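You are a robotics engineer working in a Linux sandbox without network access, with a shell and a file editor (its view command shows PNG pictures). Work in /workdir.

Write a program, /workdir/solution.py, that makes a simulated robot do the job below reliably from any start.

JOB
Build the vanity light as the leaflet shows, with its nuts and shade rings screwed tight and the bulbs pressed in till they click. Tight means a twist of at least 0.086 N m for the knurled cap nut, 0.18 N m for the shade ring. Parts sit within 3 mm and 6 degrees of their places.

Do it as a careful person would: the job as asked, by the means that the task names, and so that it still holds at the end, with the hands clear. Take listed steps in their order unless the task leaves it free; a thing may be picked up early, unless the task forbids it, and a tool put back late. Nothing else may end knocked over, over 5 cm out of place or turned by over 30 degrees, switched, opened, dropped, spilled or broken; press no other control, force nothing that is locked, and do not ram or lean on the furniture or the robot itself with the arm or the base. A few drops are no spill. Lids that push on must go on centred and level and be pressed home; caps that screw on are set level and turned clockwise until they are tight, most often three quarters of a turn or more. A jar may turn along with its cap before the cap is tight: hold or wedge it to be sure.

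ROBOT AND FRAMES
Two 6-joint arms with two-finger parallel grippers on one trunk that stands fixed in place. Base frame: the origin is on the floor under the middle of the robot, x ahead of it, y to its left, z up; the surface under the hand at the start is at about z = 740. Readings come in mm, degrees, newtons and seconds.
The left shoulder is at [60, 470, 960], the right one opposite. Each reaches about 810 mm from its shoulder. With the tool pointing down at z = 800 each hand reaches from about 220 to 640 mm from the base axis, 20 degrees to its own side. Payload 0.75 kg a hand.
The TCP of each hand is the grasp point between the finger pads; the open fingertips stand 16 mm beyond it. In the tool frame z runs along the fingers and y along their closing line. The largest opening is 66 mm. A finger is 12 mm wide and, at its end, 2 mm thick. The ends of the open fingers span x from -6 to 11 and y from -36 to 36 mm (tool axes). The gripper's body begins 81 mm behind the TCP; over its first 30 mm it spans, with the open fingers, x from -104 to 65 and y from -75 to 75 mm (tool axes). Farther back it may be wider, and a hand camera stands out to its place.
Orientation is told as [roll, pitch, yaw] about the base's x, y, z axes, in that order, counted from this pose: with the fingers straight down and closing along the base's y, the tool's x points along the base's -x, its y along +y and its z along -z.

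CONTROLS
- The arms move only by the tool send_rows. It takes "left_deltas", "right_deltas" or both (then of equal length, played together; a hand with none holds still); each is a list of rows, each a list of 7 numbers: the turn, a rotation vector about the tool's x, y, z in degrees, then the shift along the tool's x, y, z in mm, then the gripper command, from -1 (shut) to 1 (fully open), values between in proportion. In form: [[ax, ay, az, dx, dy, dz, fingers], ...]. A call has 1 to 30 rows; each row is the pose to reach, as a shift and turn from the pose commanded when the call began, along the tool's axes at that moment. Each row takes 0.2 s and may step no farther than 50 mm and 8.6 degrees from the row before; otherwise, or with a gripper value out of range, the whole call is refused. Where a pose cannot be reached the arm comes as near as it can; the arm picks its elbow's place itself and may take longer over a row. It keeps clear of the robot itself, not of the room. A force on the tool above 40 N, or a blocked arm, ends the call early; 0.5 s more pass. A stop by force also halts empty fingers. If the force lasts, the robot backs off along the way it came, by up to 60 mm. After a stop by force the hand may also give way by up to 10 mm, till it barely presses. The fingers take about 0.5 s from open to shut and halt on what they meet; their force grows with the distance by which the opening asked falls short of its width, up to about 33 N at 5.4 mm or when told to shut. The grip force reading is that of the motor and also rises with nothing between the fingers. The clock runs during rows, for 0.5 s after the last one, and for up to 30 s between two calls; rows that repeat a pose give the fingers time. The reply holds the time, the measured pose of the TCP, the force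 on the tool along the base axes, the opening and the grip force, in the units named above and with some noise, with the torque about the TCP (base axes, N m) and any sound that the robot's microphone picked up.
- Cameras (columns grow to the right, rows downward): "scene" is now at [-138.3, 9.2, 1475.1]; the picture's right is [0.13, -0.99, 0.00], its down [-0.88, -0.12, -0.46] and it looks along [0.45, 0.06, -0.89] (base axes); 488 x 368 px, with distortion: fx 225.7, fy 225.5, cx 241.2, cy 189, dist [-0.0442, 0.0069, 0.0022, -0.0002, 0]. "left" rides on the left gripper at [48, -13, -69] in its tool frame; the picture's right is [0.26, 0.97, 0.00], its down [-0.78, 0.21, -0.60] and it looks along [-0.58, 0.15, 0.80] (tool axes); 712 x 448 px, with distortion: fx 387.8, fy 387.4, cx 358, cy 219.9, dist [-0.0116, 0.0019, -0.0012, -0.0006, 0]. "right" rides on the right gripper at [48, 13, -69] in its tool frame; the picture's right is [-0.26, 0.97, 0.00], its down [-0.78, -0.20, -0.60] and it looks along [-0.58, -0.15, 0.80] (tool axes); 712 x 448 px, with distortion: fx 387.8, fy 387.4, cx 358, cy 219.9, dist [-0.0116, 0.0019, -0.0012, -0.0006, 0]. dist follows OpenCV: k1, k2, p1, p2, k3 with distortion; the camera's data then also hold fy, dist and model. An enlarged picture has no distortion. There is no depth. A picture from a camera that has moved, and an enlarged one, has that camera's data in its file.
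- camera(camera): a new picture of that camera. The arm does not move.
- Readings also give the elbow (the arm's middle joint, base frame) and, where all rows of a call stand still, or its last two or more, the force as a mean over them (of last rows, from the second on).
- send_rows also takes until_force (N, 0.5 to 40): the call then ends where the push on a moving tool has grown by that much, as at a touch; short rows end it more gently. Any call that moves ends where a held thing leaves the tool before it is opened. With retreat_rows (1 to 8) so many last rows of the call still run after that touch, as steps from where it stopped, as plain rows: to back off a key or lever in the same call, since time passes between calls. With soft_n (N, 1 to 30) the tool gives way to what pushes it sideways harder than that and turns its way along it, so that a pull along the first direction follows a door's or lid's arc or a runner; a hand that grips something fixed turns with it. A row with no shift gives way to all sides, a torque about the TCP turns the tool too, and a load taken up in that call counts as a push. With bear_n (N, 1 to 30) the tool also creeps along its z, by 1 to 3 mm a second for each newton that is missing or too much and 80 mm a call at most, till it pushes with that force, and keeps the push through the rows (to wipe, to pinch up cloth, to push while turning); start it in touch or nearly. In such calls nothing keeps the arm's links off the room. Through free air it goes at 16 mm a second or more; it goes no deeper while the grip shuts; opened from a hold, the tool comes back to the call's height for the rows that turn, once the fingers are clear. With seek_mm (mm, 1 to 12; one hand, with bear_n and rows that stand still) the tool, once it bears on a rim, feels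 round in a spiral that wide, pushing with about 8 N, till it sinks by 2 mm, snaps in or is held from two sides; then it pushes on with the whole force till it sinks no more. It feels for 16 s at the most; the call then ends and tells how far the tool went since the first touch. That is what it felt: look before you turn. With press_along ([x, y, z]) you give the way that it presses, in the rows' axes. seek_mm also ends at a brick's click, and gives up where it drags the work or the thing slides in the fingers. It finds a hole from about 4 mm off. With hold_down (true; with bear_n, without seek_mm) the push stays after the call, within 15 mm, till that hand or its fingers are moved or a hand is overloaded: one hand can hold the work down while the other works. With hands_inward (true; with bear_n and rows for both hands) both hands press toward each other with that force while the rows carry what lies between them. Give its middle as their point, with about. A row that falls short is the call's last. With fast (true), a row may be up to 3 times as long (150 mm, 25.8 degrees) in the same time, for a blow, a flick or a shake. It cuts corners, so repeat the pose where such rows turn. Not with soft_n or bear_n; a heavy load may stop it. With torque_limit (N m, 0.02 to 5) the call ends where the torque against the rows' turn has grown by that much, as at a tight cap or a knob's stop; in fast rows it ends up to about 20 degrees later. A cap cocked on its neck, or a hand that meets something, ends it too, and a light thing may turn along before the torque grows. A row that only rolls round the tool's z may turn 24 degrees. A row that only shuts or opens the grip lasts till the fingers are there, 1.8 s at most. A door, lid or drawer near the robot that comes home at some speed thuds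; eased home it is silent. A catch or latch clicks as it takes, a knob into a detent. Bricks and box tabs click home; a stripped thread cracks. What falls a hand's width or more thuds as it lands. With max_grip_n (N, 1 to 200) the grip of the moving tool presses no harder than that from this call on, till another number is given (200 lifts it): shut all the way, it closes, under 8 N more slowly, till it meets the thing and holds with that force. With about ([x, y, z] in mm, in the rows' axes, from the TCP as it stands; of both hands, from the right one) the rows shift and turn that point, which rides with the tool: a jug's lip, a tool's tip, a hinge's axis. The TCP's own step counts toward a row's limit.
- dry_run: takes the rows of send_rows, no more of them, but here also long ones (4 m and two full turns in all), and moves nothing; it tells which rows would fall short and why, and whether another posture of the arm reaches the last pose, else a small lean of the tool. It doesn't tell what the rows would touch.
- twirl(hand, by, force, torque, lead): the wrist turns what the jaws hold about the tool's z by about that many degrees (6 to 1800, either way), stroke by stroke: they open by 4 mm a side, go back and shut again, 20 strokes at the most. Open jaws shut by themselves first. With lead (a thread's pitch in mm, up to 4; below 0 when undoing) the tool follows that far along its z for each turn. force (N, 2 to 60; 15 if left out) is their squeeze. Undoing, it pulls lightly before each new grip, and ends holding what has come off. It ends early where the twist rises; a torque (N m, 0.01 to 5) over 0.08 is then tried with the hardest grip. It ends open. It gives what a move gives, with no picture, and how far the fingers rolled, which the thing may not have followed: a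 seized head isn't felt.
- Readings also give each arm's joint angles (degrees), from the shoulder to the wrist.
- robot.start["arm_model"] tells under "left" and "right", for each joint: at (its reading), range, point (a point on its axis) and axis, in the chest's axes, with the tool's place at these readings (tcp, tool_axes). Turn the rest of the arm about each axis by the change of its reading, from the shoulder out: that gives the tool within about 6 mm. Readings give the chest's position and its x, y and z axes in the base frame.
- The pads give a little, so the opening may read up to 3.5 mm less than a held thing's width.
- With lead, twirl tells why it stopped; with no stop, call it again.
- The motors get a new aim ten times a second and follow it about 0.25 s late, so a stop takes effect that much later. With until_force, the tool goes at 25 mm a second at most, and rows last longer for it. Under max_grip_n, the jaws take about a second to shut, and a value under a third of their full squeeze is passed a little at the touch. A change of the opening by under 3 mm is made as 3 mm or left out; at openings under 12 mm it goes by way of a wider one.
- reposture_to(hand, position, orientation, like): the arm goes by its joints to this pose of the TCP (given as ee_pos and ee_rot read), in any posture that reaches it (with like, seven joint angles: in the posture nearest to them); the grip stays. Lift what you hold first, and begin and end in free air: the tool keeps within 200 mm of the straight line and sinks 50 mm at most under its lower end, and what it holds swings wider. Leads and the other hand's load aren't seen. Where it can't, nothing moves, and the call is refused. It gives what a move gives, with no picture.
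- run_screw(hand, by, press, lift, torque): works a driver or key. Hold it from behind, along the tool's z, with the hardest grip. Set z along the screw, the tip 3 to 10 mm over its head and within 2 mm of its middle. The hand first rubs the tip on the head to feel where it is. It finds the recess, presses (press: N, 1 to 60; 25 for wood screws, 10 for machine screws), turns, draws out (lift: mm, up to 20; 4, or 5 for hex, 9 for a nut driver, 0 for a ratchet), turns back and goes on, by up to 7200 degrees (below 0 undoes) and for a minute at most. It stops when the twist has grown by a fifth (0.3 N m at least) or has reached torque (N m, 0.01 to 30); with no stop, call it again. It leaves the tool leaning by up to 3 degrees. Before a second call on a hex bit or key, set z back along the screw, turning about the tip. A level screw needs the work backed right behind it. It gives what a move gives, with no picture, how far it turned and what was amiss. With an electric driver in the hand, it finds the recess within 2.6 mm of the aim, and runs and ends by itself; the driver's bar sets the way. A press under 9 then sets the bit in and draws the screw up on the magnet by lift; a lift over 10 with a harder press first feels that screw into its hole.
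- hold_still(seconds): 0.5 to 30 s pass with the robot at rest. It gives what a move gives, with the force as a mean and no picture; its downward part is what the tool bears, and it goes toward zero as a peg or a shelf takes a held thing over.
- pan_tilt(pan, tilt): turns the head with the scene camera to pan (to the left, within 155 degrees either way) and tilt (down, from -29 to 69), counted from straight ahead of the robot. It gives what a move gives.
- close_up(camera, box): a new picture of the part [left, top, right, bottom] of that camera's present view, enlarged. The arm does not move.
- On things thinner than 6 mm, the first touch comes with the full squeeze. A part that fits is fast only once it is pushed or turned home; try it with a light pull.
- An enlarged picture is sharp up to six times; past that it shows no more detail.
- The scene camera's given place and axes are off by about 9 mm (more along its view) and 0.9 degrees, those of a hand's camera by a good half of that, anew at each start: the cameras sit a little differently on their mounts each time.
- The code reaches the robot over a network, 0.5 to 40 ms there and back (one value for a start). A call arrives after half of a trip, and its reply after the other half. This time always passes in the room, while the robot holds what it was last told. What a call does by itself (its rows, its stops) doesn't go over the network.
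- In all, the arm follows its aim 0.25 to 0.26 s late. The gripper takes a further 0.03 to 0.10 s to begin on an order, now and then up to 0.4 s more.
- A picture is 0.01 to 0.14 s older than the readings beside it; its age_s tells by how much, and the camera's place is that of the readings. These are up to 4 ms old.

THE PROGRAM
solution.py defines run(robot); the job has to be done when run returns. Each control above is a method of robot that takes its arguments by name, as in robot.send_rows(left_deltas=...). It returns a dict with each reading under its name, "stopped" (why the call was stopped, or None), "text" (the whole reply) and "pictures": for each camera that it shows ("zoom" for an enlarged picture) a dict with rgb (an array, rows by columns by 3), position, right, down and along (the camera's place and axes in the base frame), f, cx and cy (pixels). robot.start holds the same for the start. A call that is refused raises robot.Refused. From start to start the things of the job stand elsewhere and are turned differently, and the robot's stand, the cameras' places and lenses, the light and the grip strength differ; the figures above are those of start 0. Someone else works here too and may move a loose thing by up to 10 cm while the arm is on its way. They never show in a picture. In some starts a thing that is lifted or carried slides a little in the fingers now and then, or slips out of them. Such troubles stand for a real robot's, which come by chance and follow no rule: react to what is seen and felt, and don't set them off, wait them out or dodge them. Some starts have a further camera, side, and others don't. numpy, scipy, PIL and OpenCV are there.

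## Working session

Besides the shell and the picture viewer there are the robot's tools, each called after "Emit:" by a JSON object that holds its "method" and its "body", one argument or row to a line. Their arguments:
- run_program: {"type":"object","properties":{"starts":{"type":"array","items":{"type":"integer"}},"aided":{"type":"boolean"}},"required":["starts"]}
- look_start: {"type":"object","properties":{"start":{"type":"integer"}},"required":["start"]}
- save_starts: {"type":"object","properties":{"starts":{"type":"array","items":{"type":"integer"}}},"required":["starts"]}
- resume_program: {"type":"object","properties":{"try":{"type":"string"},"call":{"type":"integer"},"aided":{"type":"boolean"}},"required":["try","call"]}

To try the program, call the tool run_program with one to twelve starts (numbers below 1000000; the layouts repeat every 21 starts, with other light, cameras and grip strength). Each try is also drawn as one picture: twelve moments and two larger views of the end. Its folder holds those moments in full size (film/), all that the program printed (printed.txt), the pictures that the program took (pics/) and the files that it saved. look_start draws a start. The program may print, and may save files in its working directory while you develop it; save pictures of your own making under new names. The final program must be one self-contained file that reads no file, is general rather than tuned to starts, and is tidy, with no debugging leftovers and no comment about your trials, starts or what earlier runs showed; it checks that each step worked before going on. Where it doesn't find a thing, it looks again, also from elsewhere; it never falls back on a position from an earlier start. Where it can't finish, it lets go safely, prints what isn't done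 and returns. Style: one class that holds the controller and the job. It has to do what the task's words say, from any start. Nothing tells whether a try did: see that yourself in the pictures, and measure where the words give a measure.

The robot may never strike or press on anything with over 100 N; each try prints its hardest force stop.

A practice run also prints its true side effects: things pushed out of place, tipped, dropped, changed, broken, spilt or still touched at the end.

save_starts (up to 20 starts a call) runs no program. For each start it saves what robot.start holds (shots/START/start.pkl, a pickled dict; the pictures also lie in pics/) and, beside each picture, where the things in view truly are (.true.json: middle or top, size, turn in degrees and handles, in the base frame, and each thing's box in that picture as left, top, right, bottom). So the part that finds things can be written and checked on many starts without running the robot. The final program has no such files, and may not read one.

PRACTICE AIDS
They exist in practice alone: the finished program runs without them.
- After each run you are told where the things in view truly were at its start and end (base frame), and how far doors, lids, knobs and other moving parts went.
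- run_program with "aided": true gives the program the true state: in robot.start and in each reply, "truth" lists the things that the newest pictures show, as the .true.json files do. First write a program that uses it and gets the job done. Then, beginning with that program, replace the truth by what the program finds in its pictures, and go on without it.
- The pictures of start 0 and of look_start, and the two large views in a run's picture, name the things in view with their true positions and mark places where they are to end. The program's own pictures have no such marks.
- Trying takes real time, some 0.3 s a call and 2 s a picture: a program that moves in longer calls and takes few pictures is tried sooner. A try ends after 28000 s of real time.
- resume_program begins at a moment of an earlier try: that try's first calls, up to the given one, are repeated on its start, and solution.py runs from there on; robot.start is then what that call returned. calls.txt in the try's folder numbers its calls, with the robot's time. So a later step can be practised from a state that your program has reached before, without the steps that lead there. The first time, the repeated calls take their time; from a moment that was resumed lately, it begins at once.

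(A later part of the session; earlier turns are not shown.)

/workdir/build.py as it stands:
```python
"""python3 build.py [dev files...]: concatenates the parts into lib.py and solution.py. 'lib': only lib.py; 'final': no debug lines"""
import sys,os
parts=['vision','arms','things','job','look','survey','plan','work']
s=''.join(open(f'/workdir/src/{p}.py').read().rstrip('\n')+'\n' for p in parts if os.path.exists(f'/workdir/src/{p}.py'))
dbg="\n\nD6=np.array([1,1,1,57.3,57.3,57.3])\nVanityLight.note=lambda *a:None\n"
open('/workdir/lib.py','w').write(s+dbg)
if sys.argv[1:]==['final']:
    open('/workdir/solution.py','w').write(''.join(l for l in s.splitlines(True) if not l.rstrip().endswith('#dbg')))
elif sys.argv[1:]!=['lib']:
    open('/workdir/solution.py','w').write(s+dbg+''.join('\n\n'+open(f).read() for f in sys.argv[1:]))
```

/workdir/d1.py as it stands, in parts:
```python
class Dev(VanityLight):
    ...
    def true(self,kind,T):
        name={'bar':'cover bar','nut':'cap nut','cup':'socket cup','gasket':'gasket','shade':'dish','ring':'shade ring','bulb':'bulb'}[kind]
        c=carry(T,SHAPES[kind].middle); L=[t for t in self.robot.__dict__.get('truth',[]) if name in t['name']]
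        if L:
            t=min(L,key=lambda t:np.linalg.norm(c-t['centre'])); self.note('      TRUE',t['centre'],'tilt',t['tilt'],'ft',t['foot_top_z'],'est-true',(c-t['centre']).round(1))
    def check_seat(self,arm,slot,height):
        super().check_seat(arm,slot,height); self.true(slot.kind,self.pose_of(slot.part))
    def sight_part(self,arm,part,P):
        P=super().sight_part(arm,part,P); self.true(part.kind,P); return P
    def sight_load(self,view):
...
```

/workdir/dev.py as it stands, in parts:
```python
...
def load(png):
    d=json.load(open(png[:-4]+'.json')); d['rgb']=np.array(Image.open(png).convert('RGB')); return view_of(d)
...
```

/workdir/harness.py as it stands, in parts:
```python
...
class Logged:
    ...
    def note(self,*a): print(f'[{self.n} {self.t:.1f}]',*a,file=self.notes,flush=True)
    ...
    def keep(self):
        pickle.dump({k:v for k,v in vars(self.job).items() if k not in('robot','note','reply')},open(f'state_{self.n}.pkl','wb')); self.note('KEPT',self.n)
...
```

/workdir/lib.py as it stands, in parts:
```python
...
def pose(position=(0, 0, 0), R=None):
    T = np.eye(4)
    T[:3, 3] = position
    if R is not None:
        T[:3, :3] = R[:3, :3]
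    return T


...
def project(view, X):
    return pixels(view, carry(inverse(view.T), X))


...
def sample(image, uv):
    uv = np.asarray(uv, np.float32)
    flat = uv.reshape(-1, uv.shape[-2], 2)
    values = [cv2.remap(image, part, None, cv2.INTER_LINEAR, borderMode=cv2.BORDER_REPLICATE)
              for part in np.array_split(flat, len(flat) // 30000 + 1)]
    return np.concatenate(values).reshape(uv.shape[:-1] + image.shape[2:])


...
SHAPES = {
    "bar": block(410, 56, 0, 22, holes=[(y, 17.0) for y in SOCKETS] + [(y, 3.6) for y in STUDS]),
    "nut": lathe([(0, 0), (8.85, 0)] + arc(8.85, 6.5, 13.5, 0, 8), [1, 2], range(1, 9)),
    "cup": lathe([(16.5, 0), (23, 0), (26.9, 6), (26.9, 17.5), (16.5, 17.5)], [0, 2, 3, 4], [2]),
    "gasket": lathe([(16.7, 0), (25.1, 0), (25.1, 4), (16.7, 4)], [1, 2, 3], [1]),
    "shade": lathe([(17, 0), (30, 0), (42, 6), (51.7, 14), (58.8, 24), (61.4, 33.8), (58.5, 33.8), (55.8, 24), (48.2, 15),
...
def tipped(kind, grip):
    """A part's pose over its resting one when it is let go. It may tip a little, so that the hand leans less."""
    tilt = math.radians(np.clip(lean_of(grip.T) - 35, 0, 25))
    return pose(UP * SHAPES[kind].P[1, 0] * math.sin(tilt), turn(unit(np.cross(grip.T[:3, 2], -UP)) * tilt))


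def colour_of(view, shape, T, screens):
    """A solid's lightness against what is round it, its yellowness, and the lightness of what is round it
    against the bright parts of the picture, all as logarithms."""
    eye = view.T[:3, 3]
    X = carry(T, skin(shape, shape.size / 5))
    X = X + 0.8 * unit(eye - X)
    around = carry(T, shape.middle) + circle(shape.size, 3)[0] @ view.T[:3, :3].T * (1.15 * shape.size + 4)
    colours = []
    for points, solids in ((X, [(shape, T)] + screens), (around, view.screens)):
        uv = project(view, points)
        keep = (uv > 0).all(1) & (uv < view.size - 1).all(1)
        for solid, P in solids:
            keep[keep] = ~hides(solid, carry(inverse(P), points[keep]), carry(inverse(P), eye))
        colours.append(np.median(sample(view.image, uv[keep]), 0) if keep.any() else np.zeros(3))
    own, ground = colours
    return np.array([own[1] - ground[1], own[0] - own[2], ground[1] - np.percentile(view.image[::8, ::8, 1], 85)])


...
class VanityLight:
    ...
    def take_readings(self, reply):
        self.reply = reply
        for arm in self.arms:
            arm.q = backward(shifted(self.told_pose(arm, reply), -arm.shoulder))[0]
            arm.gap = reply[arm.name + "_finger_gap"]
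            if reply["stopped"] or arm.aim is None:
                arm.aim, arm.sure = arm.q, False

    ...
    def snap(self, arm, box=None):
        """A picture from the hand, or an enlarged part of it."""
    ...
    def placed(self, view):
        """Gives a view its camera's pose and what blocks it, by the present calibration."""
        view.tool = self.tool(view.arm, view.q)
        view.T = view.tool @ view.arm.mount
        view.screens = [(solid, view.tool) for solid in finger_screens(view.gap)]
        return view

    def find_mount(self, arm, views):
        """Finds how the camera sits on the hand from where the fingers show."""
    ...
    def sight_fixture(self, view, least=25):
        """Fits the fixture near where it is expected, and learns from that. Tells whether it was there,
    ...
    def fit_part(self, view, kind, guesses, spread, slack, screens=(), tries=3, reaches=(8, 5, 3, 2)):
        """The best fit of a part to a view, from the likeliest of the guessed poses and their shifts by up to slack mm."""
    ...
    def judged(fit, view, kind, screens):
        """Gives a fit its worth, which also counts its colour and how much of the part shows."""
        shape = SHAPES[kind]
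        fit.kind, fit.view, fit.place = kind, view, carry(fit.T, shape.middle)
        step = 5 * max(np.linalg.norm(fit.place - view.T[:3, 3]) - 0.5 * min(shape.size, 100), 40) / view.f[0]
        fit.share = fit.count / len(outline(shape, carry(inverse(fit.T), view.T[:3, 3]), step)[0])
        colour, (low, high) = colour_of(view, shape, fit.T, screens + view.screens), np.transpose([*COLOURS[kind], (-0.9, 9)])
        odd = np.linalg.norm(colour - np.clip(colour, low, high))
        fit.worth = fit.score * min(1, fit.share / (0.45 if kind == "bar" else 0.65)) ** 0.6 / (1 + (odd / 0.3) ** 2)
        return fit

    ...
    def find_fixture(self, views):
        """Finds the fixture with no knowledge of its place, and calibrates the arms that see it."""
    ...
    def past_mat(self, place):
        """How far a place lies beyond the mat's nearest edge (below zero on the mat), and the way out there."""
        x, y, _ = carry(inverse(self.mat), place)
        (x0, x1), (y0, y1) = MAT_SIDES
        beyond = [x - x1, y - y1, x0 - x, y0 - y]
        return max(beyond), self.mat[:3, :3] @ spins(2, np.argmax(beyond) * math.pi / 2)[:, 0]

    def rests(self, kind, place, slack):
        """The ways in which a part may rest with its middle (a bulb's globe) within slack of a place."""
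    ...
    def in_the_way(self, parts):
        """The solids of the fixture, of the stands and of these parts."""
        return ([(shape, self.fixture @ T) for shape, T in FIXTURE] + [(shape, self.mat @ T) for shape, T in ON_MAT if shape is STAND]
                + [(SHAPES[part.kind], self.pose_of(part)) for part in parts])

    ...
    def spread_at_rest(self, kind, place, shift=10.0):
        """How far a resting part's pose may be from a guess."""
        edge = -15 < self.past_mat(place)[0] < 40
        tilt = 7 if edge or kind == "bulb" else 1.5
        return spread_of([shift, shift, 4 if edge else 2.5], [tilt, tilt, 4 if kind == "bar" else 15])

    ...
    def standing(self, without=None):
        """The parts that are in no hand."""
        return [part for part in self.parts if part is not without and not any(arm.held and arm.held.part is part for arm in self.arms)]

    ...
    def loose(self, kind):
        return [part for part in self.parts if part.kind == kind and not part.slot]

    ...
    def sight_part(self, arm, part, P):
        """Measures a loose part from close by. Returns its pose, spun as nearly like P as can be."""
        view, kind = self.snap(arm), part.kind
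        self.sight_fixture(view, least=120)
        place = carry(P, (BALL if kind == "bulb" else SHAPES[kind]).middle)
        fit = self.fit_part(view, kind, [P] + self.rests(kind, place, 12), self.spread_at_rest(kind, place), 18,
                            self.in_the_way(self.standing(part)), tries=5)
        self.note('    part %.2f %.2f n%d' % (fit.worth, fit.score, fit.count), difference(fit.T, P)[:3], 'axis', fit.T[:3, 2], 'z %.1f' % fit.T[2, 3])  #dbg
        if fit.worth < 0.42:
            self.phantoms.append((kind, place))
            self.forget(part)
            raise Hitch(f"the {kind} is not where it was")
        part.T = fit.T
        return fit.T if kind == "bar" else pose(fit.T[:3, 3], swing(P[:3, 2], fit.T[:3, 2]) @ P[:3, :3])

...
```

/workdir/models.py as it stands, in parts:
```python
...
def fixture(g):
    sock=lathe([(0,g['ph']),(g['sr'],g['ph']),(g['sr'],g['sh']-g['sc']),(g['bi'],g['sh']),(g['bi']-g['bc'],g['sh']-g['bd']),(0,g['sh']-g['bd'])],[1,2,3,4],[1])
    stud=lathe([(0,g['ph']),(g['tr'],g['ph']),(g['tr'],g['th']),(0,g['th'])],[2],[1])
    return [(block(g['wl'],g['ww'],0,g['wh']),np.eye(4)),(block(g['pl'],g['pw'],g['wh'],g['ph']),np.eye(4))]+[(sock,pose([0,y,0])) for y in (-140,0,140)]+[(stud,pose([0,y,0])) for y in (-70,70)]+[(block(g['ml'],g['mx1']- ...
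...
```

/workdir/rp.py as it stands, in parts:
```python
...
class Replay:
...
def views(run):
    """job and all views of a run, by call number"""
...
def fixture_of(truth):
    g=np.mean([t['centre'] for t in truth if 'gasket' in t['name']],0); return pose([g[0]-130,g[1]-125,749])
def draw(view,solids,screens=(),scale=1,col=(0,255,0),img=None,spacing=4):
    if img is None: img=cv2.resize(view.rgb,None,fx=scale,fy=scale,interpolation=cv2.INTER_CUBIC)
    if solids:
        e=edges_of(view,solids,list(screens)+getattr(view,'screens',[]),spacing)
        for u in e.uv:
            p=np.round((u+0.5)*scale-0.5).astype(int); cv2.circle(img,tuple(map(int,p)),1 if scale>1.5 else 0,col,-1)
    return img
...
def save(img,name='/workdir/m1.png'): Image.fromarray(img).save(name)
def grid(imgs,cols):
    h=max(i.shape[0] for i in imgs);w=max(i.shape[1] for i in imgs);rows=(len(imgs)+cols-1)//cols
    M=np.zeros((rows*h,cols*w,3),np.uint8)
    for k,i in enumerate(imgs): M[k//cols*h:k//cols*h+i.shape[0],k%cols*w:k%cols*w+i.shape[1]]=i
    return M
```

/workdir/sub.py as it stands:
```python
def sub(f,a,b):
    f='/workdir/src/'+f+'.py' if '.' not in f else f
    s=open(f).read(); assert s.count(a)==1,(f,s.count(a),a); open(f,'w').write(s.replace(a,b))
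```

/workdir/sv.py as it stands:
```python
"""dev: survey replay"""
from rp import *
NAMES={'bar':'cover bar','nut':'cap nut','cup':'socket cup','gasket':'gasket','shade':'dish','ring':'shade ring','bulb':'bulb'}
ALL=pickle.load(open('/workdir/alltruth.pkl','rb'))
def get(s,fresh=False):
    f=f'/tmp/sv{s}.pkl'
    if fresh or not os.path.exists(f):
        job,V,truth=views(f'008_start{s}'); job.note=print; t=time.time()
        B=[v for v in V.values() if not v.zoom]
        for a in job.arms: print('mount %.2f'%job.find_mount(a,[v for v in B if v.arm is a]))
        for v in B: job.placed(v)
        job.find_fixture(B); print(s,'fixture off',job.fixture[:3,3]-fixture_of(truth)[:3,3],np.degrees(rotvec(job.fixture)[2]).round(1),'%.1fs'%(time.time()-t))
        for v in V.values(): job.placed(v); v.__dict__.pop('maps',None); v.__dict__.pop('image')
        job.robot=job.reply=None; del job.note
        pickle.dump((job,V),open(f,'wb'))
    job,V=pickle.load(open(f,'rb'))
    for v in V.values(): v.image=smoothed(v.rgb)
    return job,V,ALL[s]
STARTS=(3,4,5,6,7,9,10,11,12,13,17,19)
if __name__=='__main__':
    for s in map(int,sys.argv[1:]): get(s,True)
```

```bash
cd /workdir; cut -c1-220 runs/014_start1/notes.txt | grep -v '^ \|^Trace'; echo; cut -c1-220 runs/014_start9/notes.txt | grep -v '^ \|^Trace'
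```

```text
[28 8.1] mount 0.85
[28 8.1] mount 0.81
[28 8.1]     calib 0.85 n416 chi 2 [  0.73 -18.48  -1.12   2.99   0.12  -0.  ] fixture [  0.45 -27.74  -0.18]
[28 8.1]     calib 0.88 n179 chi 4 [-4.59 -2.2   0.77  2.53  3.43  2.44] fixture [1.57 0.21 0.82]
[28 8.1]     calib 0.79 n141 chi 0 [ 1.67 -0.91  0.2   0.23  0.22  0.15] fixture [-0.17 -0.29 -0.12]
[28 8.1]     fixture hidden
[28 8.1]     fixture hidden
[28 8.1]     fixture hidden
[28 8.1]   stock shade [376. 471. 768.] 0.90 0.91 tilt 1 
[28 8.1]   stock shade [ 568. -183.  770.] 0.88 0.90 tilt 1 
[28 8.1]   stock shade [545. 471. 768.] 0.82 0.82 tilt 1 
[28 8.1]   stock bar [323. 126. 763.] 0.79 0.85 tilt 0 
[28 8.1]   stock cup [ 286. -148.  755.] 0.84 0.84 tilt 19 
[28 8.1]   stock cup [ 343. -285.  758.] 0.84 0.86 tilt 0 
[28 8.1]   stock cup [ 451. -143.  758.] 0.84 0.84 tilt 0 
[28 8.1]   stock ring [582.  20. 758.] 0.82 0.83 tilt 0 
[28 8.1]   stock ring [598.  84. 759.] 0.81 0.82 tilt 0 
[28 8.1]   stock ring [582. -59. 759.] 0.80 0.80 tilt 0 
[28 8.1]   stock gasket [580. 351. 759.] 0.77 0.77 tilt 0 
[28 8.1]   stock gasket [580. 271. 759.] 0.76 0.77 tilt 0 
[28 8.1]   stock gasket [581. 191. 759.] 0.75 0.76 tilt 0 
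[28 8.1]   stock bulb [574. 738. 759.] 0.81 0.81 tilt 76 
[28 8.1]   stock bulb [457. 682. 759.] 0.77 0.81 tilt 76 
[28 8.1]   stock bulb [678. 430. 759.] 0.70 0.73 tilt 77 
[28 8.1]   stock nut [ 446. -207.  759.] 0.90 0.92 tilt 0 
[28 8.1]   stock nut [ 384. -399.  750.] 0.87 0.88 tilt 0 
[28 8.1] KEPT 28
[28 8.1] PICK bar left cost 0.5 grip 0 [322.9 125.5 751.5] lean 0 d 433 q456 [ 1. 49. 31.] to 0.0
[31 33.2]     calib 0.76 n379 chi 16 [ 1.98  0.97 -3.9  -0.61 -0.32 -0.9 ] fixture [-0.59  1.79  0.14]
[31 33.2]     part 0.00 0.86 n440 [ 0.91  1.72 -2.06] axis [-0. -0.  1.] z 749.4
[31 33.2] HITCH the bar is not where it was
[31 33.2] KEPT 31
[33 35.1]     calib 0.83 n597 chi 9 [-0.47  0.67  2.44  0.17  0.25  0.37] fixture [-0.07 -0.08 -0.09]
[33 35.1]   stock bar [307. 268. 761.] 0.65 0.70 tilt 1 
[33 35.1]   stock bar [324. 129. 761.] 0.58 0.73 tilt 0 
[33 35.1]   stock bar [317. 185. 762.] 0.54 0.54 tilt 1 
[33 35.1]   stock bar [314. 212. 761.] 0.52 0.52 tilt 1 
[33 35.1]   stock bar [341.  -8. 761.] 0.50 0.50 tilt 2 
[35 37.7]     calib 0.83 n418 chi 3 [-0.09  0.29  0.48  0.03  0.13  0.34] fixture [-0.04  0.03 -0.  ]
[35 37.7]   stock bar [341.  -9. 761.] 0.66 0.68 tilt 2 
[35 37.7]   stock bar [325. 128. 760.] 0.61 0.76 tilt 1 
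[35 37.7]   stock bar [334.  48. 762.] 0.59 0.59 tilt 2 
[35 37.7]   stock bar [307. 267. 758.] 0.51 0.51 tilt 1 
[37 42.5]     calib 0.85 n330 chi 4 [ 0.98 -0.62 -0.59 -0.13  0.08 -0.31] fixture [-0.15  0.15  0.05]
[37 42.5]   stock bar [325. 127. 758.] 0.63 0.79 tilt 4 
[37 42.5]   stock bar [319. 178. 759.] 0.59 0.59 tilt 4 
[37 42.5]   stock bar [328. 103. 758.] 0.57 0.57 tilt 4 
[37 42.5]   stock bar [280. -26. 751.] 0.54 0.54 tilt 3 
[37 42.5]   stock bar [335.  45. 757.] 0.51 0.51 tilt 4 
[37 42.5]   stock bar [280.  93. 753.] 0.50 0.50 tilt 2 
[39 45.8]     calib 0.85 n512 chi 3 [-0.33 -0.75  0.28 -0.09  0.13  0.34] fixture [ 0.16 -0.24 -0.05]
[39 45.8]   stock bar [324. 128. 760.] 0.62 0.77 tilt 0 
[41 48.2]     calib 0.81 n477 chi 3 [0.29 1.06 0.14 0.16 0.11 0.09] fixture [-0.23  0.32  0.02]
[41 48.2]   stock bar [280. 127. 750.] 0.54 0.59 tilt 8 
[41 48.2]   stock bar [670. 168. 750.] 0.51 0.51 tilt 5 
[43 51.2]     calib 0.71 n408 chi 7 [ 1.05 -2.23  1.21 -0.19  0.13 -0.16] fixture [ 1.29 -1.33 -0.23]
[45 53.0]     fixture hidden
[48 56.5]     calib 0.82 n196 chi 4 [-5.21 -5.69  1.83  0.46  0.14  0.64] fixture [-3.58 -4.34 -0.67]
[48 56.5]   stock bar [662.  86. 751.] 0.52 0.52 tilt 7 
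[48 56.5]   stock bar [666. 131. 749.] 0.51 0.51 tilt 7 
[51 60.1]     fixture hidden
[54 63.5]     fixture hidden
[57 66.9]     fixture hidden
[60 69.8]     fixture hidden
[63 72.7]     fixture hidden
[66 75.9]     fixture hidden
[69 79.3]     fixture hidden
[69 79.3]   stock bar [325. 127. 758.] 0.60 0.79 tilt 4 
[69 79.3] KEPT 69
[69 79.3] PICK bar left cost 0.5 grip 0 [325.89 127.17 746.77] lean 4 d 427 q456 [ 6. 46. 27.] to 0.0
[71 92.9]     calib 0.71 n430 chi 13 [-0.44  0.61 -2.95 -0.34 -0.49 -0.78] fixture [-0.23  0.4   0.04]
[71 92.9]     part 0.00 0.88 n465 [-5.27 -2.77  2.01] axis [-0.01 -0.    1.  ] z 748.8
[71 92.9] HITCH the bar is not where it was
[71 92.9] KEPT 71
[73 94.8]     calib 0.82 n601 chi 5 [-0.27  0.4   1.17  0.2   0.12  0.3 ] fixture [0.16 0.02 0.  ]
[73 94.8]   stock bar [306. 265. 761.] 0.65 0.70 tilt 1 
[73 94.8]   stock bar [336. -11. 761.] 0.55 0.55 tilt 2 
[73 94.8]   stock bar [315. 182. 761.] 0.54 0.54 tilt 1 
[73 94.8]   stock bar [312. 209. 761.] 0.52 0.52 tilt 1 
[75 97.5]     calib 0.80 n411 chi 1 [0.17 0.34 0.21 0.07 0.02 0.17] fixture [0.02 0.02 0.  ]
[75 97.5]   stock bar [337. -13. 758.] 0.67 0.67 tilt 3 
[75 97.5] KEPT 75
[75 97.5] Traceback (most recent call last):
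AttributeError: 'types.SimpleNamespace' object has no attribute 'P'

[75 97.5] real seconds 401

[28 7.9] mount 0.84
[28 7.9] mount 0.72
[28 7.9]     calib 0.83 n401 chi 0 [-1.27 -6.83  1.62  1.11 -0.21  0.  ] fixture [ -1.96 -11.23  -0.08]
[28 7.9]     calib 0.78 n227 chi 3 [ 9.65  1.01 -1.56  0.33  0.41 -0.05] fixture [ -1.92 -10.5   -2.06]
[28 7.9]     calib 0.75 n173 chi 5 [-1.82 10.28  2.99 -2.22 -1.21  3.44] fixture [1.97 7.4  0.82]
[28 7.9]     fixture hidden
[28 7.9]     fixture hidden
[28 7.9]     fixture hidden
[28 7.9]   stock shade [415. 530. 768.] 0.89 0.92 tilt 2 
[28 7.9]   stock shade [585. 533. 768.] 0.85 0.85 tilt 0 
[28 7.9]   stock bar [380. 204. 760.] 0.83 0.83 tilt 1 
[28 7.9]   stock shade [ 684. -107.  763.] 0.81 0.82 tilt 2 
[28 7.9]   stock bar [381. 150. 761.] 0.63 0.63 tilt 1 SPARE
[28 7.9]   stock cup [ 334. -164.  756.] 0.81 0.87 tilt 18 
[28 7.9]   stock ring [560. -77. 758.] 0.78 0.79 tilt 0 
[28 7.9]   stock ring [610. 159. 759.] 0.77 0.78 tilt 0 
[28 7.9]   stock cup [ 469. -160.  757.] 0.77 0.77 tilt 0 
[28 7.9]   stock gasket [625. 335. 759.] 0.76 0.76 tilt 0 
[28 7.9]   stock cup [372. -63. 758.] 0.76 0.77 tilt 0 
[28 7.9]   stock gasket [621. 415. 759.] 0.73 0.74 tilt 0 
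[28 7.9]   stock gasket [625. 255. 758.] 0.73 0.73 tilt 1 
[28 7.9]   stock ring [693.  78. 752.] 0.73 0.75 tilt 25 
[28 7.9]   stock bulb [658. 703. 760.] 0.83 0.83 tilt 86 
[28 7.9]   stock bulb [559. 685. 760.] 0.81 0.81 tilt 86 
[28 7.9]   stock bulb [324. 688. 762.] 0.79 0.80 tilt 67 
[28 7.9]   stock nut [ 554. -153.  759.] 0.84 0.86 tilt 0 
[28 7.9]   stock nut [450. -65. 758.] 0.80 0.80 tilt 0 
[28 7.9] KEPT 28
[28 7.9] PICK bar left cost 0.6 grip 0 [380.45 204.4  748.73] lean 1 d 416 q456 [ 2. 45. 46.] to 0.0
[31 32.5]     calib 0.74 n427 chi 7 [-1.   -1.48 -3.22 -0.12 -0.4  -0.65] fixture [-0.47 -0.6  -0.22]
[31 32.5]     part 0.00 0.84 n478 [-1.63 -0.18  1.32] axis [ 0.01 -0.    1.  ] z 750.1
[31 32.5] HITCH the bar is not where it was
[31 32.5] KEPT 31
[33 34.4]     calib 0.80 n563 chi 4 [-0.38 -0.76  1.72  0.11  0.3   0.3 ] fixture [-0.41  0.11  0.08]
[33 34.4]   stock bar [377. 344. 759.] 0.67 0.67 tilt 1 
[33 34.4]   stock bar [323. 231. 760.] 0.65 0.69 tilt 7 SPARE
[33 34.4]   stock bar [322. 264. 760.] 0.65 0.69 tilt 7 SPARE
[33 34.4]   stock bar [379. 205. 760.] 0.63 0.78 tilt 0 SPARE
[33 34.4] KEPT 33
[33 34.4] PICK bar left cost 0.6 grip 0 [376.78 344.4  748.43] lean 1 d 340 q456 [ 1. 35. 66.] to 0.0
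[35 38.2]     calib 0.77 n309 chi 6 [ 1.54 -0.35 -1.91  0.21 -0.45 -0.08] fixture [ 0.58  0.15 -0.19]
[35 38.2]     part 0.00 0.78 n472 [0.37 0.57 1.54] axis [ 0. -0.  1.] z 750.0
[35 38.2] HITCH the bar is not where it was
[35 38.2] KEPT 35
[37 40.1]     calib 0.80 n351 chi 1 [ 0.39 -0.37  1.45  0.08  0.29  0.1 ] fixture [-0.12  0.14  0.02]
[37 40.1]   stock bar [362. 231. 759.] 0.58 0.58 tilt 9 
[37 40.1]   stock bar [362. 274. 759.] 0.57 0.57 tilt 10 
[37 40.1]   stock bar [360. 318. 760.] 0.54 0.54 tilt 10 
[37 40.1]   stock bar [364. 150. 759.] 0.52 0.57 tilt 9 
[37 40.1]   stock bar [360. 372. 759.] 0.51 0.51 tilt 10 
[39 44.1]     calib 0.81 n159 chi 1 [ 0.21 -0.6   0.92  0.1  -0.07  0.12] fixture [-0.05  0.01 -0.  ]
[39 44.1]   stock bar [320. 455. 763.] 0.58 0.58 tilt 10 
[39 44.1]   stock bar [320. 407. 764.] 0.57 0.57 tilt 10 
[39 44.1]   stock bar [319. 539. 760.] 0.56 0.57 tilt 10 
[39 44.1]   stock bar [321. 358. 764.] 0.55 0.57 tilt 10 
[39 44.1]   stock bar [318. 636. 753.] 0.55 0.56 tilt 10 
[39 44.1]   stock bar [321. 384. 764.] 0.55 0.55 tilt 10 
[39 44.1]   stock bar [320. 473. 758.] 0.54 0.54 tilt 10 
[39 44.1]   stock bar [381. 205. 760.] 0.52 0.76 tilt 0 
[41 47.5]     calib 0.75 n458 chi 1 [ 0.04  0.09 -0.71 -0.04  0.17  0.03] fixture [ 0.28 -0.3  -0.04]
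[41 47.5]   stock bar [380. 205. 760.] 0.61 0.76 tilt 0 
[41 47.5]   stock bar [319. 394. 747.] 0.58 0.58 tilt 8 
[41 47.5]   stock bar [381. 126. 760.] 0.54 0.54 tilt 0 
[41 47.5]   stock bar [379. 257. 761.] 0.54 0.54 tilt 1 
[41 47.5]   stock bar [382.  66. 759.] 0.53 0.53 tilt 1 
[41 47.5]   stock bar [378. 290. 761.] 0.51 0.51 tilt 1 
[43 51.8]     calib 0.79 n396 chi 1 [ 0.25 -0.27  1.56 -0.02  0.19  0.01] fixture [-0.11  0.11  0.01]
[43 51.8]   stock bar [364. 154. 760.] 0.58 0.60 tilt 8 
[43 51.8]   stock bar [362. 257. 759.] 0.56 0.56 tilt 9 
[43 51.8]   stock bar [364. 125. 759.] 0.55 0.61 tilt 8 
[43 51.8]   stock bar [362. 286. 760.] 0.54 0.54 tilt 9 
[43 51.8]   stock bar [380. 205. 760.] 0.52 0.78 tilt 0 
[45 54.8]     fixture hidden
[47 57.3]     calib 0.83 n507 chi 1 [-0.05  0.02  1.1  -0.08  0.12  0.04] fixture [ 0.15 -0.09 -0.03]
[47 57.3]   stock bar [382.  65. 759.] 0.65 0.65 tilt 1 
[47 57.3]   stock bar [380. 205. 760.] 0.65 0.81 tilt 0 
[47 57.3]   stock bar [380. 155. 761.] 0.56 0.56 tilt 1 
[47 57.3]   stock bar [381. 122. 760.] 0.54 0.54 tilt 1 
[47 57.3]   stock bar [325. 124. 759.] 0.54 0.68 tilt 3 
[47 57.3]   stock bar [379. 261. 761.] 0.54 0.59 tilt 1 
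[47 57.3]   stock bar [327.  46. 756.] 0.53 0.63 tilt 4 
[47 57.3]   stock bar [327.  66. 757.] 0.53 0.65 tilt 4 
[47 57.3]   stock bar [324. 182. 759.] 0.51 0.61 tilt 3 
[49 60.8]     fixture hidden
[51 62.9]     fixture hidden
[53 65.2]     calib 0.72 n529 chi 4 [ 0.42 -1.93  0.98  0.15  0.08  0.2 ] fixture [ 0.79 -0.87 -0.1 ]
[55 68.3]     fixture hidden
[58 72.2]     calib 0.80 n209 chi 4 [-2.76 -9.27  0.04  0.22  0.1   0.72] fixture [-2.74 -5.78 -0.63]
[61 76.1]     fixture hidden
[64 79.9]     fixture hidden
[66 82.1]     fixture hidden
[68 83.9]     fixture hidden
[68 83.9]   stock bar [380. 205. 760.] 0.61 0.81 tilt 0 
[68 83.9] KEPT 68
[68 83.9] PICK bar left cost 0.6 grip 0 [380.04 204.84 749.26] lean 0 d 416 q456 [ 2. 45. 47.] to 0.0
[71 99.0]     calib 0.72 n452 chi 5 [-0.28  0.97 -1.69 -0.17 -0.34 -0.41] fixture [ 0.09  0.16 -0.  ]
[71 99.0]     part 0.00 0.85 n460 [-2.49 -4.75 -0.08] axis [0. 0. 1.] z 749.2
[71 99.0] HITCH the bar is not where it was
[71 99.0] Traceback (most recent call last):
<run_path>.Hitch: the bar is not where it was

[71 99.0] real seconds 408
```

```bash
cd /workdir && cat >> rp.py <<'E'
def state(run,n,cls=None):
    """the job as it was after call n, with a robot that replays the log from there"""
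    R=Replay(run); R.n=n; cls=cls or VanityLight; job=cls.__new__(cls); vars(job).update(pickle.load(open(f'/workdir/runs/{run}/state_{n}.pkl','rb'))); job.robot=R; job.reply=R.log[n-1][2]; job.note=print
    return job
def view_at(job,n):
    """the view of call n (1-based)"""
    R=job.robot
    for l in R.log[:n]:
        if 'time_s' in l[2]: last=l[2]
    job.take_readings(last); R.n=n-1; k=R.log[n-1][1]; return job.snap(job.arms[k['camera']=='right'],k.get('box'))
E
cat > t1.py <<'E'
from rp import *
ims=[]
for run in ('014_start1','014_start9'):
    job=state(run,28); v=view_at(job,31); job.sight_fixture(v); p=job.loose('bar')[0]
    f=job.fit_part(v,'bar',[p.T],job.spread_at_rest('bar',p.T[:3,3]),18,job.in_the_way(job.standing(p)))
    print(f.score,f.share,f.worth,colour_of(v,SHAPES['bar'],f.T,v.screens)); ims.append(draw(v,[(SHAPES['bar'],f.T)]))
    v=view_at(job,33); job.sight_fixture(v)
    f=job.fit_part(v,'bar',[p.T],job.spread_at_rest('bar',p.T[:3,3]),18,job.in_the_way(job.standing(p)))
    print(f.score,f.share,f.worth,colour_of(v,SHAPES['bar'],f.T,v.screens)); ims.append(draw(v,[(SHAPES['bar'],f.T)]))
save(grid(ims,2))
E
rm -f m1.png; python3 t1.py
```

```text
    calib 0.76 n379 chi 16 [ 1.98  0.97 -3.9  -0.61 -0.32 -0.9 ] fixture [-0.59  1.79  0.14]
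0.8608739316479211 0.3580146460537022 0.0017693673419224983 [ 4.88  0.43 -5.34]
    calib 0.83 n597 chi 9 [-0.47  0.67  2.44  0.17  0.25  0.37] fixture [-0.07 -0.08 -0.09]
0.7263518895524829 0.6486486486486487 0.7263518895524829 [-0.33  0.42 -0.11]
    calib 0.74 n427 chi 7 [-1.   -1.48 -3.22 -0.12 -0.4  -0.65] fixture [-0.47 -0.6  -0.22]
0.8376780355591922 0.36130007558578986 0.0019748986408939305 [ 4.58  0.39 -5.09]
    calib 0.80 n563 chi 4 [-0.38 -0.76  1.72  0.11  0.3   0.3 ] fixture [-0.41  0.11  0.08]
0.7821400243766766 0.588495575221239 0.7821400243766766 [-0.09  0.32 -0.13]
```

View /workdir/m1.png

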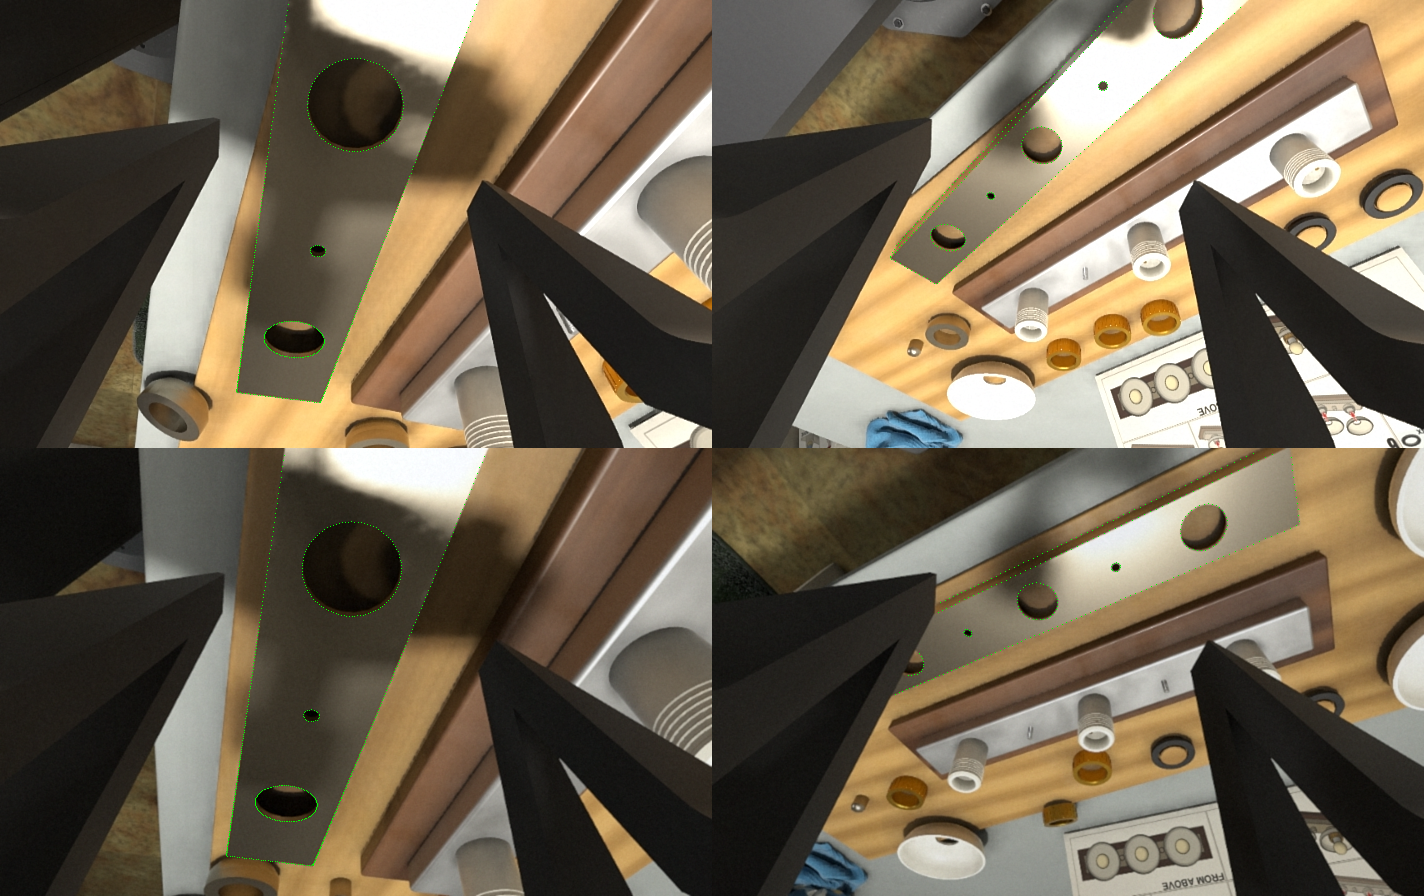

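```bash
cd /workdir && python3 - <<'E'
from sub import sub
sub('things',"colours.append(np.median(sample(view.image, uv[keep]), 0) if keep.any() else np.zeros(3))","colours.append(np.median(sample(view.image, uv[keep]) if keep.any() else view.image[::8, ::8].reshape(-1, 3), 0))")
sub('things',"SHAPES[kind].P[1, 0] * math.sin(tilt), turn","SHAPES[kind].size * math.sin(tilt), turn")
sub('survey','''        edge = -15 < self.past_mat(place)[0] < 40
''','''        edge = -15 < self.past_mat(place)[0] < 40 and kind != "bar"
''')
sub('look',"""        fit.worth = fit.score * min(1, fit.share / (0.45 if kind == "bar" else 0.65)) ** 0.6 / (1 + (odd / 0.3) ** 2)
""","""        near = np.linalg.norm(fit.place - view.T[:3, 3]) < 220
        shown = min(1, fit.share / (0.45 if kind == "bar" else 0.65) * (1 + 0.3 * near))
        fit.worth = fit.score * shown ** 0.6 / (1 + (odd / (0.9 if near else 0.3)) ** 2)
""")
sub('work','''        fit = self.fit_part(view, kind, [P] + self.rests(kind, place, 12), self.spread_at_rest(kind, place), 18,
                            self.in_the_way(self.standing(part)), tries=5)
''','''        guesses = [P @ pose([0, y, 0]) for y in range(-160, 161, 20)] if kind == "bar" else [P] + self.rests(kind, place, 12)
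        fit = self.fit_part(view, kind, guesses, self.spread_at_rest(kind, place), 18, self.in_the_way(self.standing(part)), tries=5)
''')
E
python3 build.py lib
cat > t2.py <<'E'
"""close-look test on old near views (with truth)"""
from sv import *
for run in sys.argv[1:]:
    job,V,truth=views(run); s=int(run.split('start')[1])%21; truth=ALL[s]; job.note=lambda *a:None
    B=[v for v in V.values() if not v.zoom]
    for a in job.arms:
        own=[v for v in B if v.arm is a and v.gap>60]
        if own: job.find_mount(a,own[:4])
    job.find_fixture([job.placed(v) for v in B[:8]]); F=fixture_of(truth)
    for v in B:
        job.placed(v); job.sight_fixture(v,120); off=job.fixture[:3,3]-F[:3,3]
        for k,n in NAMES.items():
            for t in truth:
                if n not in t['name']: continue
                c=np.array(t['centre'])+off; u=project(v,c)
                if np.linalg.norm(c-v.T[:3,3])<230 and (u>30).all() and (u<v.size-30).all():
                    f=job.fit_part(v,k,job.rests(k,c,12),job.spread_at_rest(k,c),18,job.in_the_way([]),tries=5)
                    print(run,v.n,k,'d%.0f'%np.linalg.norm(c-v.T[:3,3]),'worth %.2f score %.2f share %.2f n%d'%(f.worth,f.score,f.share,f.count),colour_of(v,SHAPES[k],f.T,v.screens),(f.place-c).round())
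E
python3 t2.py 007_start0 2>&1 | tail -50
```

```text
007_start0 39 bulb d180 worth 0.78 score 0.78 share 0.53 n116 [ 0.5   0.22 -0.39] [-9. -1. -2.]
007_start0 41 bulb d184 worth 0.72 score 0.72 share 0.55 n116 [ 0.47  0.22 -0.35] [-9. -2. -2.]
007_start0 64 bar d223 worth 0.50 score 0.85 share 0.19 n139 [-0.34  0.65  0.  ] [-1.  1. -0.]
007_start0 64 gasket d225 worth 0.69 score 0.76 share 0.55 n86 [-0.63  0.12 -0.01] [-2.  3.  1.]
007_start0 66 bar d221 worth 0.49 score 0.84 share 0.19 n139 [-0.37  0.63  0.01] [-1.  1. -0.]
007_start0 66 gasket d224 worth 0.69 score 0.76 share 0.56 n87 [-0.63  0.12 -0.01] [-2.  3.  1.]
```

```bash
cd /workdir && python3 - <<'E'
from sub import sub
sub('d1.py',"""        P=super().sight_part(arm,part,P); self.true(part.kind,P); return P""","""        try: P=super().sight_part(arm,part,P)
        except Hitch:
            if self.true(part.kind,P)>15: raise
            self.note('FALSE ALARM'); self.parts.append(part); self.phantoms.pop()
        self.true(part.kind,P); return P""")
sub('d1.py',"""(c-t['centre']).round(1))
""","""(c-t['centre']).round(1)); return np.linalg.norm(c-t['centre'])
        return 0
""")
E
python3 build.py d1.py harness.py; python3 t1.py; python3 mock.py 5 | cut -c1-200
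```

```text
    calib 0.76 n379 chi 16 [ 1.98  0.97 -3.9  -0.61 -0.32 -0.9 ] fixture [-0.59  1.79  0.14]
0.8608739316479211 0.3580146460537022 0.8608739316479211 [ 0.26  0.43 -0.72]
    calib 0.83 n597 chi 9 [-0.47  0.67  2.44  0.17  0.25  0.37] fixture [-0.07 -0.08 -0.09]
0.7263518895524829 0.6486486486486487 0.7263518895524829 [-0.33  0.42 -0.11]
    calib 0.74 n427 chi 7 [-1.   -1.48 -3.22 -0.12 -0.4  -0.65] fixture [-0.47 -0.6  -0.22]
0.8376780355591922 0.36130007558578986 0.8376780355591922 [ 0.2   0.39 -0.7 ]
    calib 0.80 n563 chi 4 [-0.38 -0.76  1.72  0.11  0.3   0.3 ] fixture [-0.41  0.11  0.08]
0.7821400243766766 0.588495575221239 0.7821400243766766 [-0.09  0.32 -0.13]
5 robot s 517 calls 325 pics 79 real 14 {}
```

Emit:
{"method": "run_program", "body": {
  "starts": [1,9],
  "aided": true
}}

```text
start 1: the program ran to its end; ended at 193 s after 144 calls; force stops 0; side effects: vl nut0 is still touched; picture: runs/015_start1/film.png
truly, at the start (base frame, mm): lamp cover bar middle [317.0, 131.0, 760.0], turned 97.0 degrees; socket cup middle [277.0, -142.0, 756.0], turned 46.0 degrees; shade gasket middle [573.0, 355.0, 759.0], turned 90.0 degrees; frosted dish shade middle [370.0, 475.0, 766.0], turned 90.0 degrees; socket cup middle [335.0, -279.0, 758.0], turned -61.0 degrees; shade gasket middle [573.0, 275.0, 759.0], turned 90.0 degrees; frosted dish shade middle [540.0, 475.0, 766.0], turned 90.0 degrees; socket cup middle [442.0, -138.0, 758.0], turned 3.0 degrees; shade gasket middle [573.0, 195.0, 759.0], turned 90.0 degrees; frosted dish shade middle [563.0, -179.0, 766.0], turned 90.0 degrees; knurled cap nut middle [438.0, -202.0, 759.0], turned -164.0 degrees; knurled cap nut middle [376.0, -393.0, 750.0], turned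 64.0 degrees; shade ring middle [588.0, 87.0, 759.0], turned -100.0 degrees; push-in bulb middle [449.0, 687.0, 759.0], turned -31.0 degrees; shade ring middle [573.0, 25.0, 759.0], turned 90.0 degrees; push-in bulb middle [565.0, 744.0, 759.0], turned 90.0 degrees
truly, at the end (base frame, mm): lamp cover bar middle [443.0, 150.0, 776.0], turned 90.0 degrees; socket cup middle [277.0, -142.0, 756.0], turned 46.0 degrees; shade gasket middle [573.0, 355.0, 759.0], turned 90.0 degrees; frosted dish shade middle [370.0, 475.0, 766.0], turned 90.0 degrees; socket cup middle [335.0, -279.0, 758.0], turned -61.0 degrees; shade gasket middle [573.0, 275.0, 759.0], turned 90.0 degrees; frosted dish shade middle [540.0, 475.0, 766.0], turned 90.0 degrees; socket cup middle [442.0, -138.0, 758.0], turned 3.0 degrees; shade gasket middle [573.0, 195.0, 759.0], turned 90.0 degrees; frosted dish shade middle [563.0, -179.0, 766.0], turned 90.0 degrees; knurled cap nut middle [443.0, 79.0, 825.0], turned -26.0 degrees; knurled cap nut middle [443.0, 220.0, 797.0], turned -78.0 degrees; shade ring middle [588.0, 87.0, 759.0], turned -100.0 degrees; push-in bulb middle [449.0, 687.0, 759.0], turned -31.0 degrees; shade ring middle [573.0, 25.0, 759.0], turned 90.0 degrees; push-in bulb middle [565.0, 744.0, 759.0], turned 90.0 degrees
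04, in deliver
    self.insert(arm, way.slot, inverse(self.fixture) @ way.goal)
    ~~~~~~~~~~~^^^^^^^^^^^^^^^^^^^^^^^^^^^^^^^^^^^^^^^^^^^^^^^^^
  File "solution.py", line 1458, in insert
    raise Hitch(f"the {slot.kind} did not go onto its post")
<run_path>.Hitch: the nut did not go onto its post

start 9: the program ran to its end; ended at 369 s after 251 calls; force stops 0; side effects: vl bulb1 on the floor; picture: runs/015_start9/film.png
truly, at the start (base frame, mm): lamp cover bar middle [377.0, 200.0, 760.0], turned -90.0 degrees; socket cup middle [363.0, -67.0, 758.0], turned 157.0 degrees; shade gasket middle [623.0, 405.0, 759.0], turned 90.0 degrees; frosted dish shade middle [420.0, 525.0, 766.0], turned 90.0 degrees; socket cup middle [327.0, -166.0, 756.0], turned -136.0 degrees; shade gasket middle [623.0, 325.0, 759.0], turned 90.0 degrees; frosted dish shade middle [590.0, 525.0, 766.0], turned 90.0 degrees; socket cup middle [457.0, -166.0, 758.0], turned -103.0 degrees; shade gasket middle [623.0, 245.0, 759.0], turned 90.0 degrees; frosted dish shade middle [670.0, -115.0, 766.0], turned 166.0 degrees; knurled cap nut middle [542.0, -162.0, 759.0], turned -10.0 degrees; knurled cap nut middle [440.0, -71.0, 759.0], turned -129.0 degrees; shade ring middle [549.0, -86.0, 759.0], turned -148.0 degrees; push-in bulb middle [661.0, 695.0, 763.0], turned 36.0 degrees; shade ring middle [604.0, 150.0, 759.0], turned 3.0 degrees; push-in bulb middle [330.0, 682.0, 765.0], turned 153.0 degrees
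truly, at the end (base frame, mm): lamp cover bar middle [492.0, 202.0, 776.0], turned -90.0 degrees; socket cup middle [493.0, 60.0, 796.0], turned 167.0 degrees; shade gasket middle [624.0, 405.0, 759.0], turned 92.0 degrees; frosted dish shade middle [420.0, 525.0, 766.0], turned 90.0 degrees; socket cup middle [492.0, 201.0, 796.0], turned -170.0 degrees; shade gasket middle [623.0, 325.0, 759.0], turned 89.0 degrees; frosted dish shade middle [590.0, 525.0, 766.0], turned 90.0 degrees; socket cup middle [491.0, 340.0, 796.0], turned -52.0 degrees; shade gasket middle [624.0, 244.0, 761.0], turned 93.0 degrees; frosted dish shade middle [670.0, -115.0, 766.0], turned 166.0 degrees; knurled cap nut middle [492.0, 270.0, 796.0], turned 28.0 degrees; knurled cap nut middle [493.0, 130.0, 799.0], turned 36.0 degrees; shade ring middle [549.0, -86.0, 759.0], turned -148.0 degrees; push-in bulb middle [661.0, 695.0, 763.0], turned 26.0 degrees; shade ring middle [604.0, 150.0, 759.0], turned 3.0 degrees; push-in bulb middle [351.0, 872.0, 19.0], turned 72.0 degrees
^^^^^^^^^^^^^^^^^^^^^^^^^^^^^^^^^^^^^^^^^^^^^^^^
  File "solution.py", line 764, in follow
    self.feel_loads()
    ~~~~~~~~~~~~~~~^^
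  File "solution.py", line 780, in feel_loads
    raise Hitch(f"the {part.kind} slipped out of the fingers")
<run_path>.Hitch: the gasket slipped out of the fingers
```

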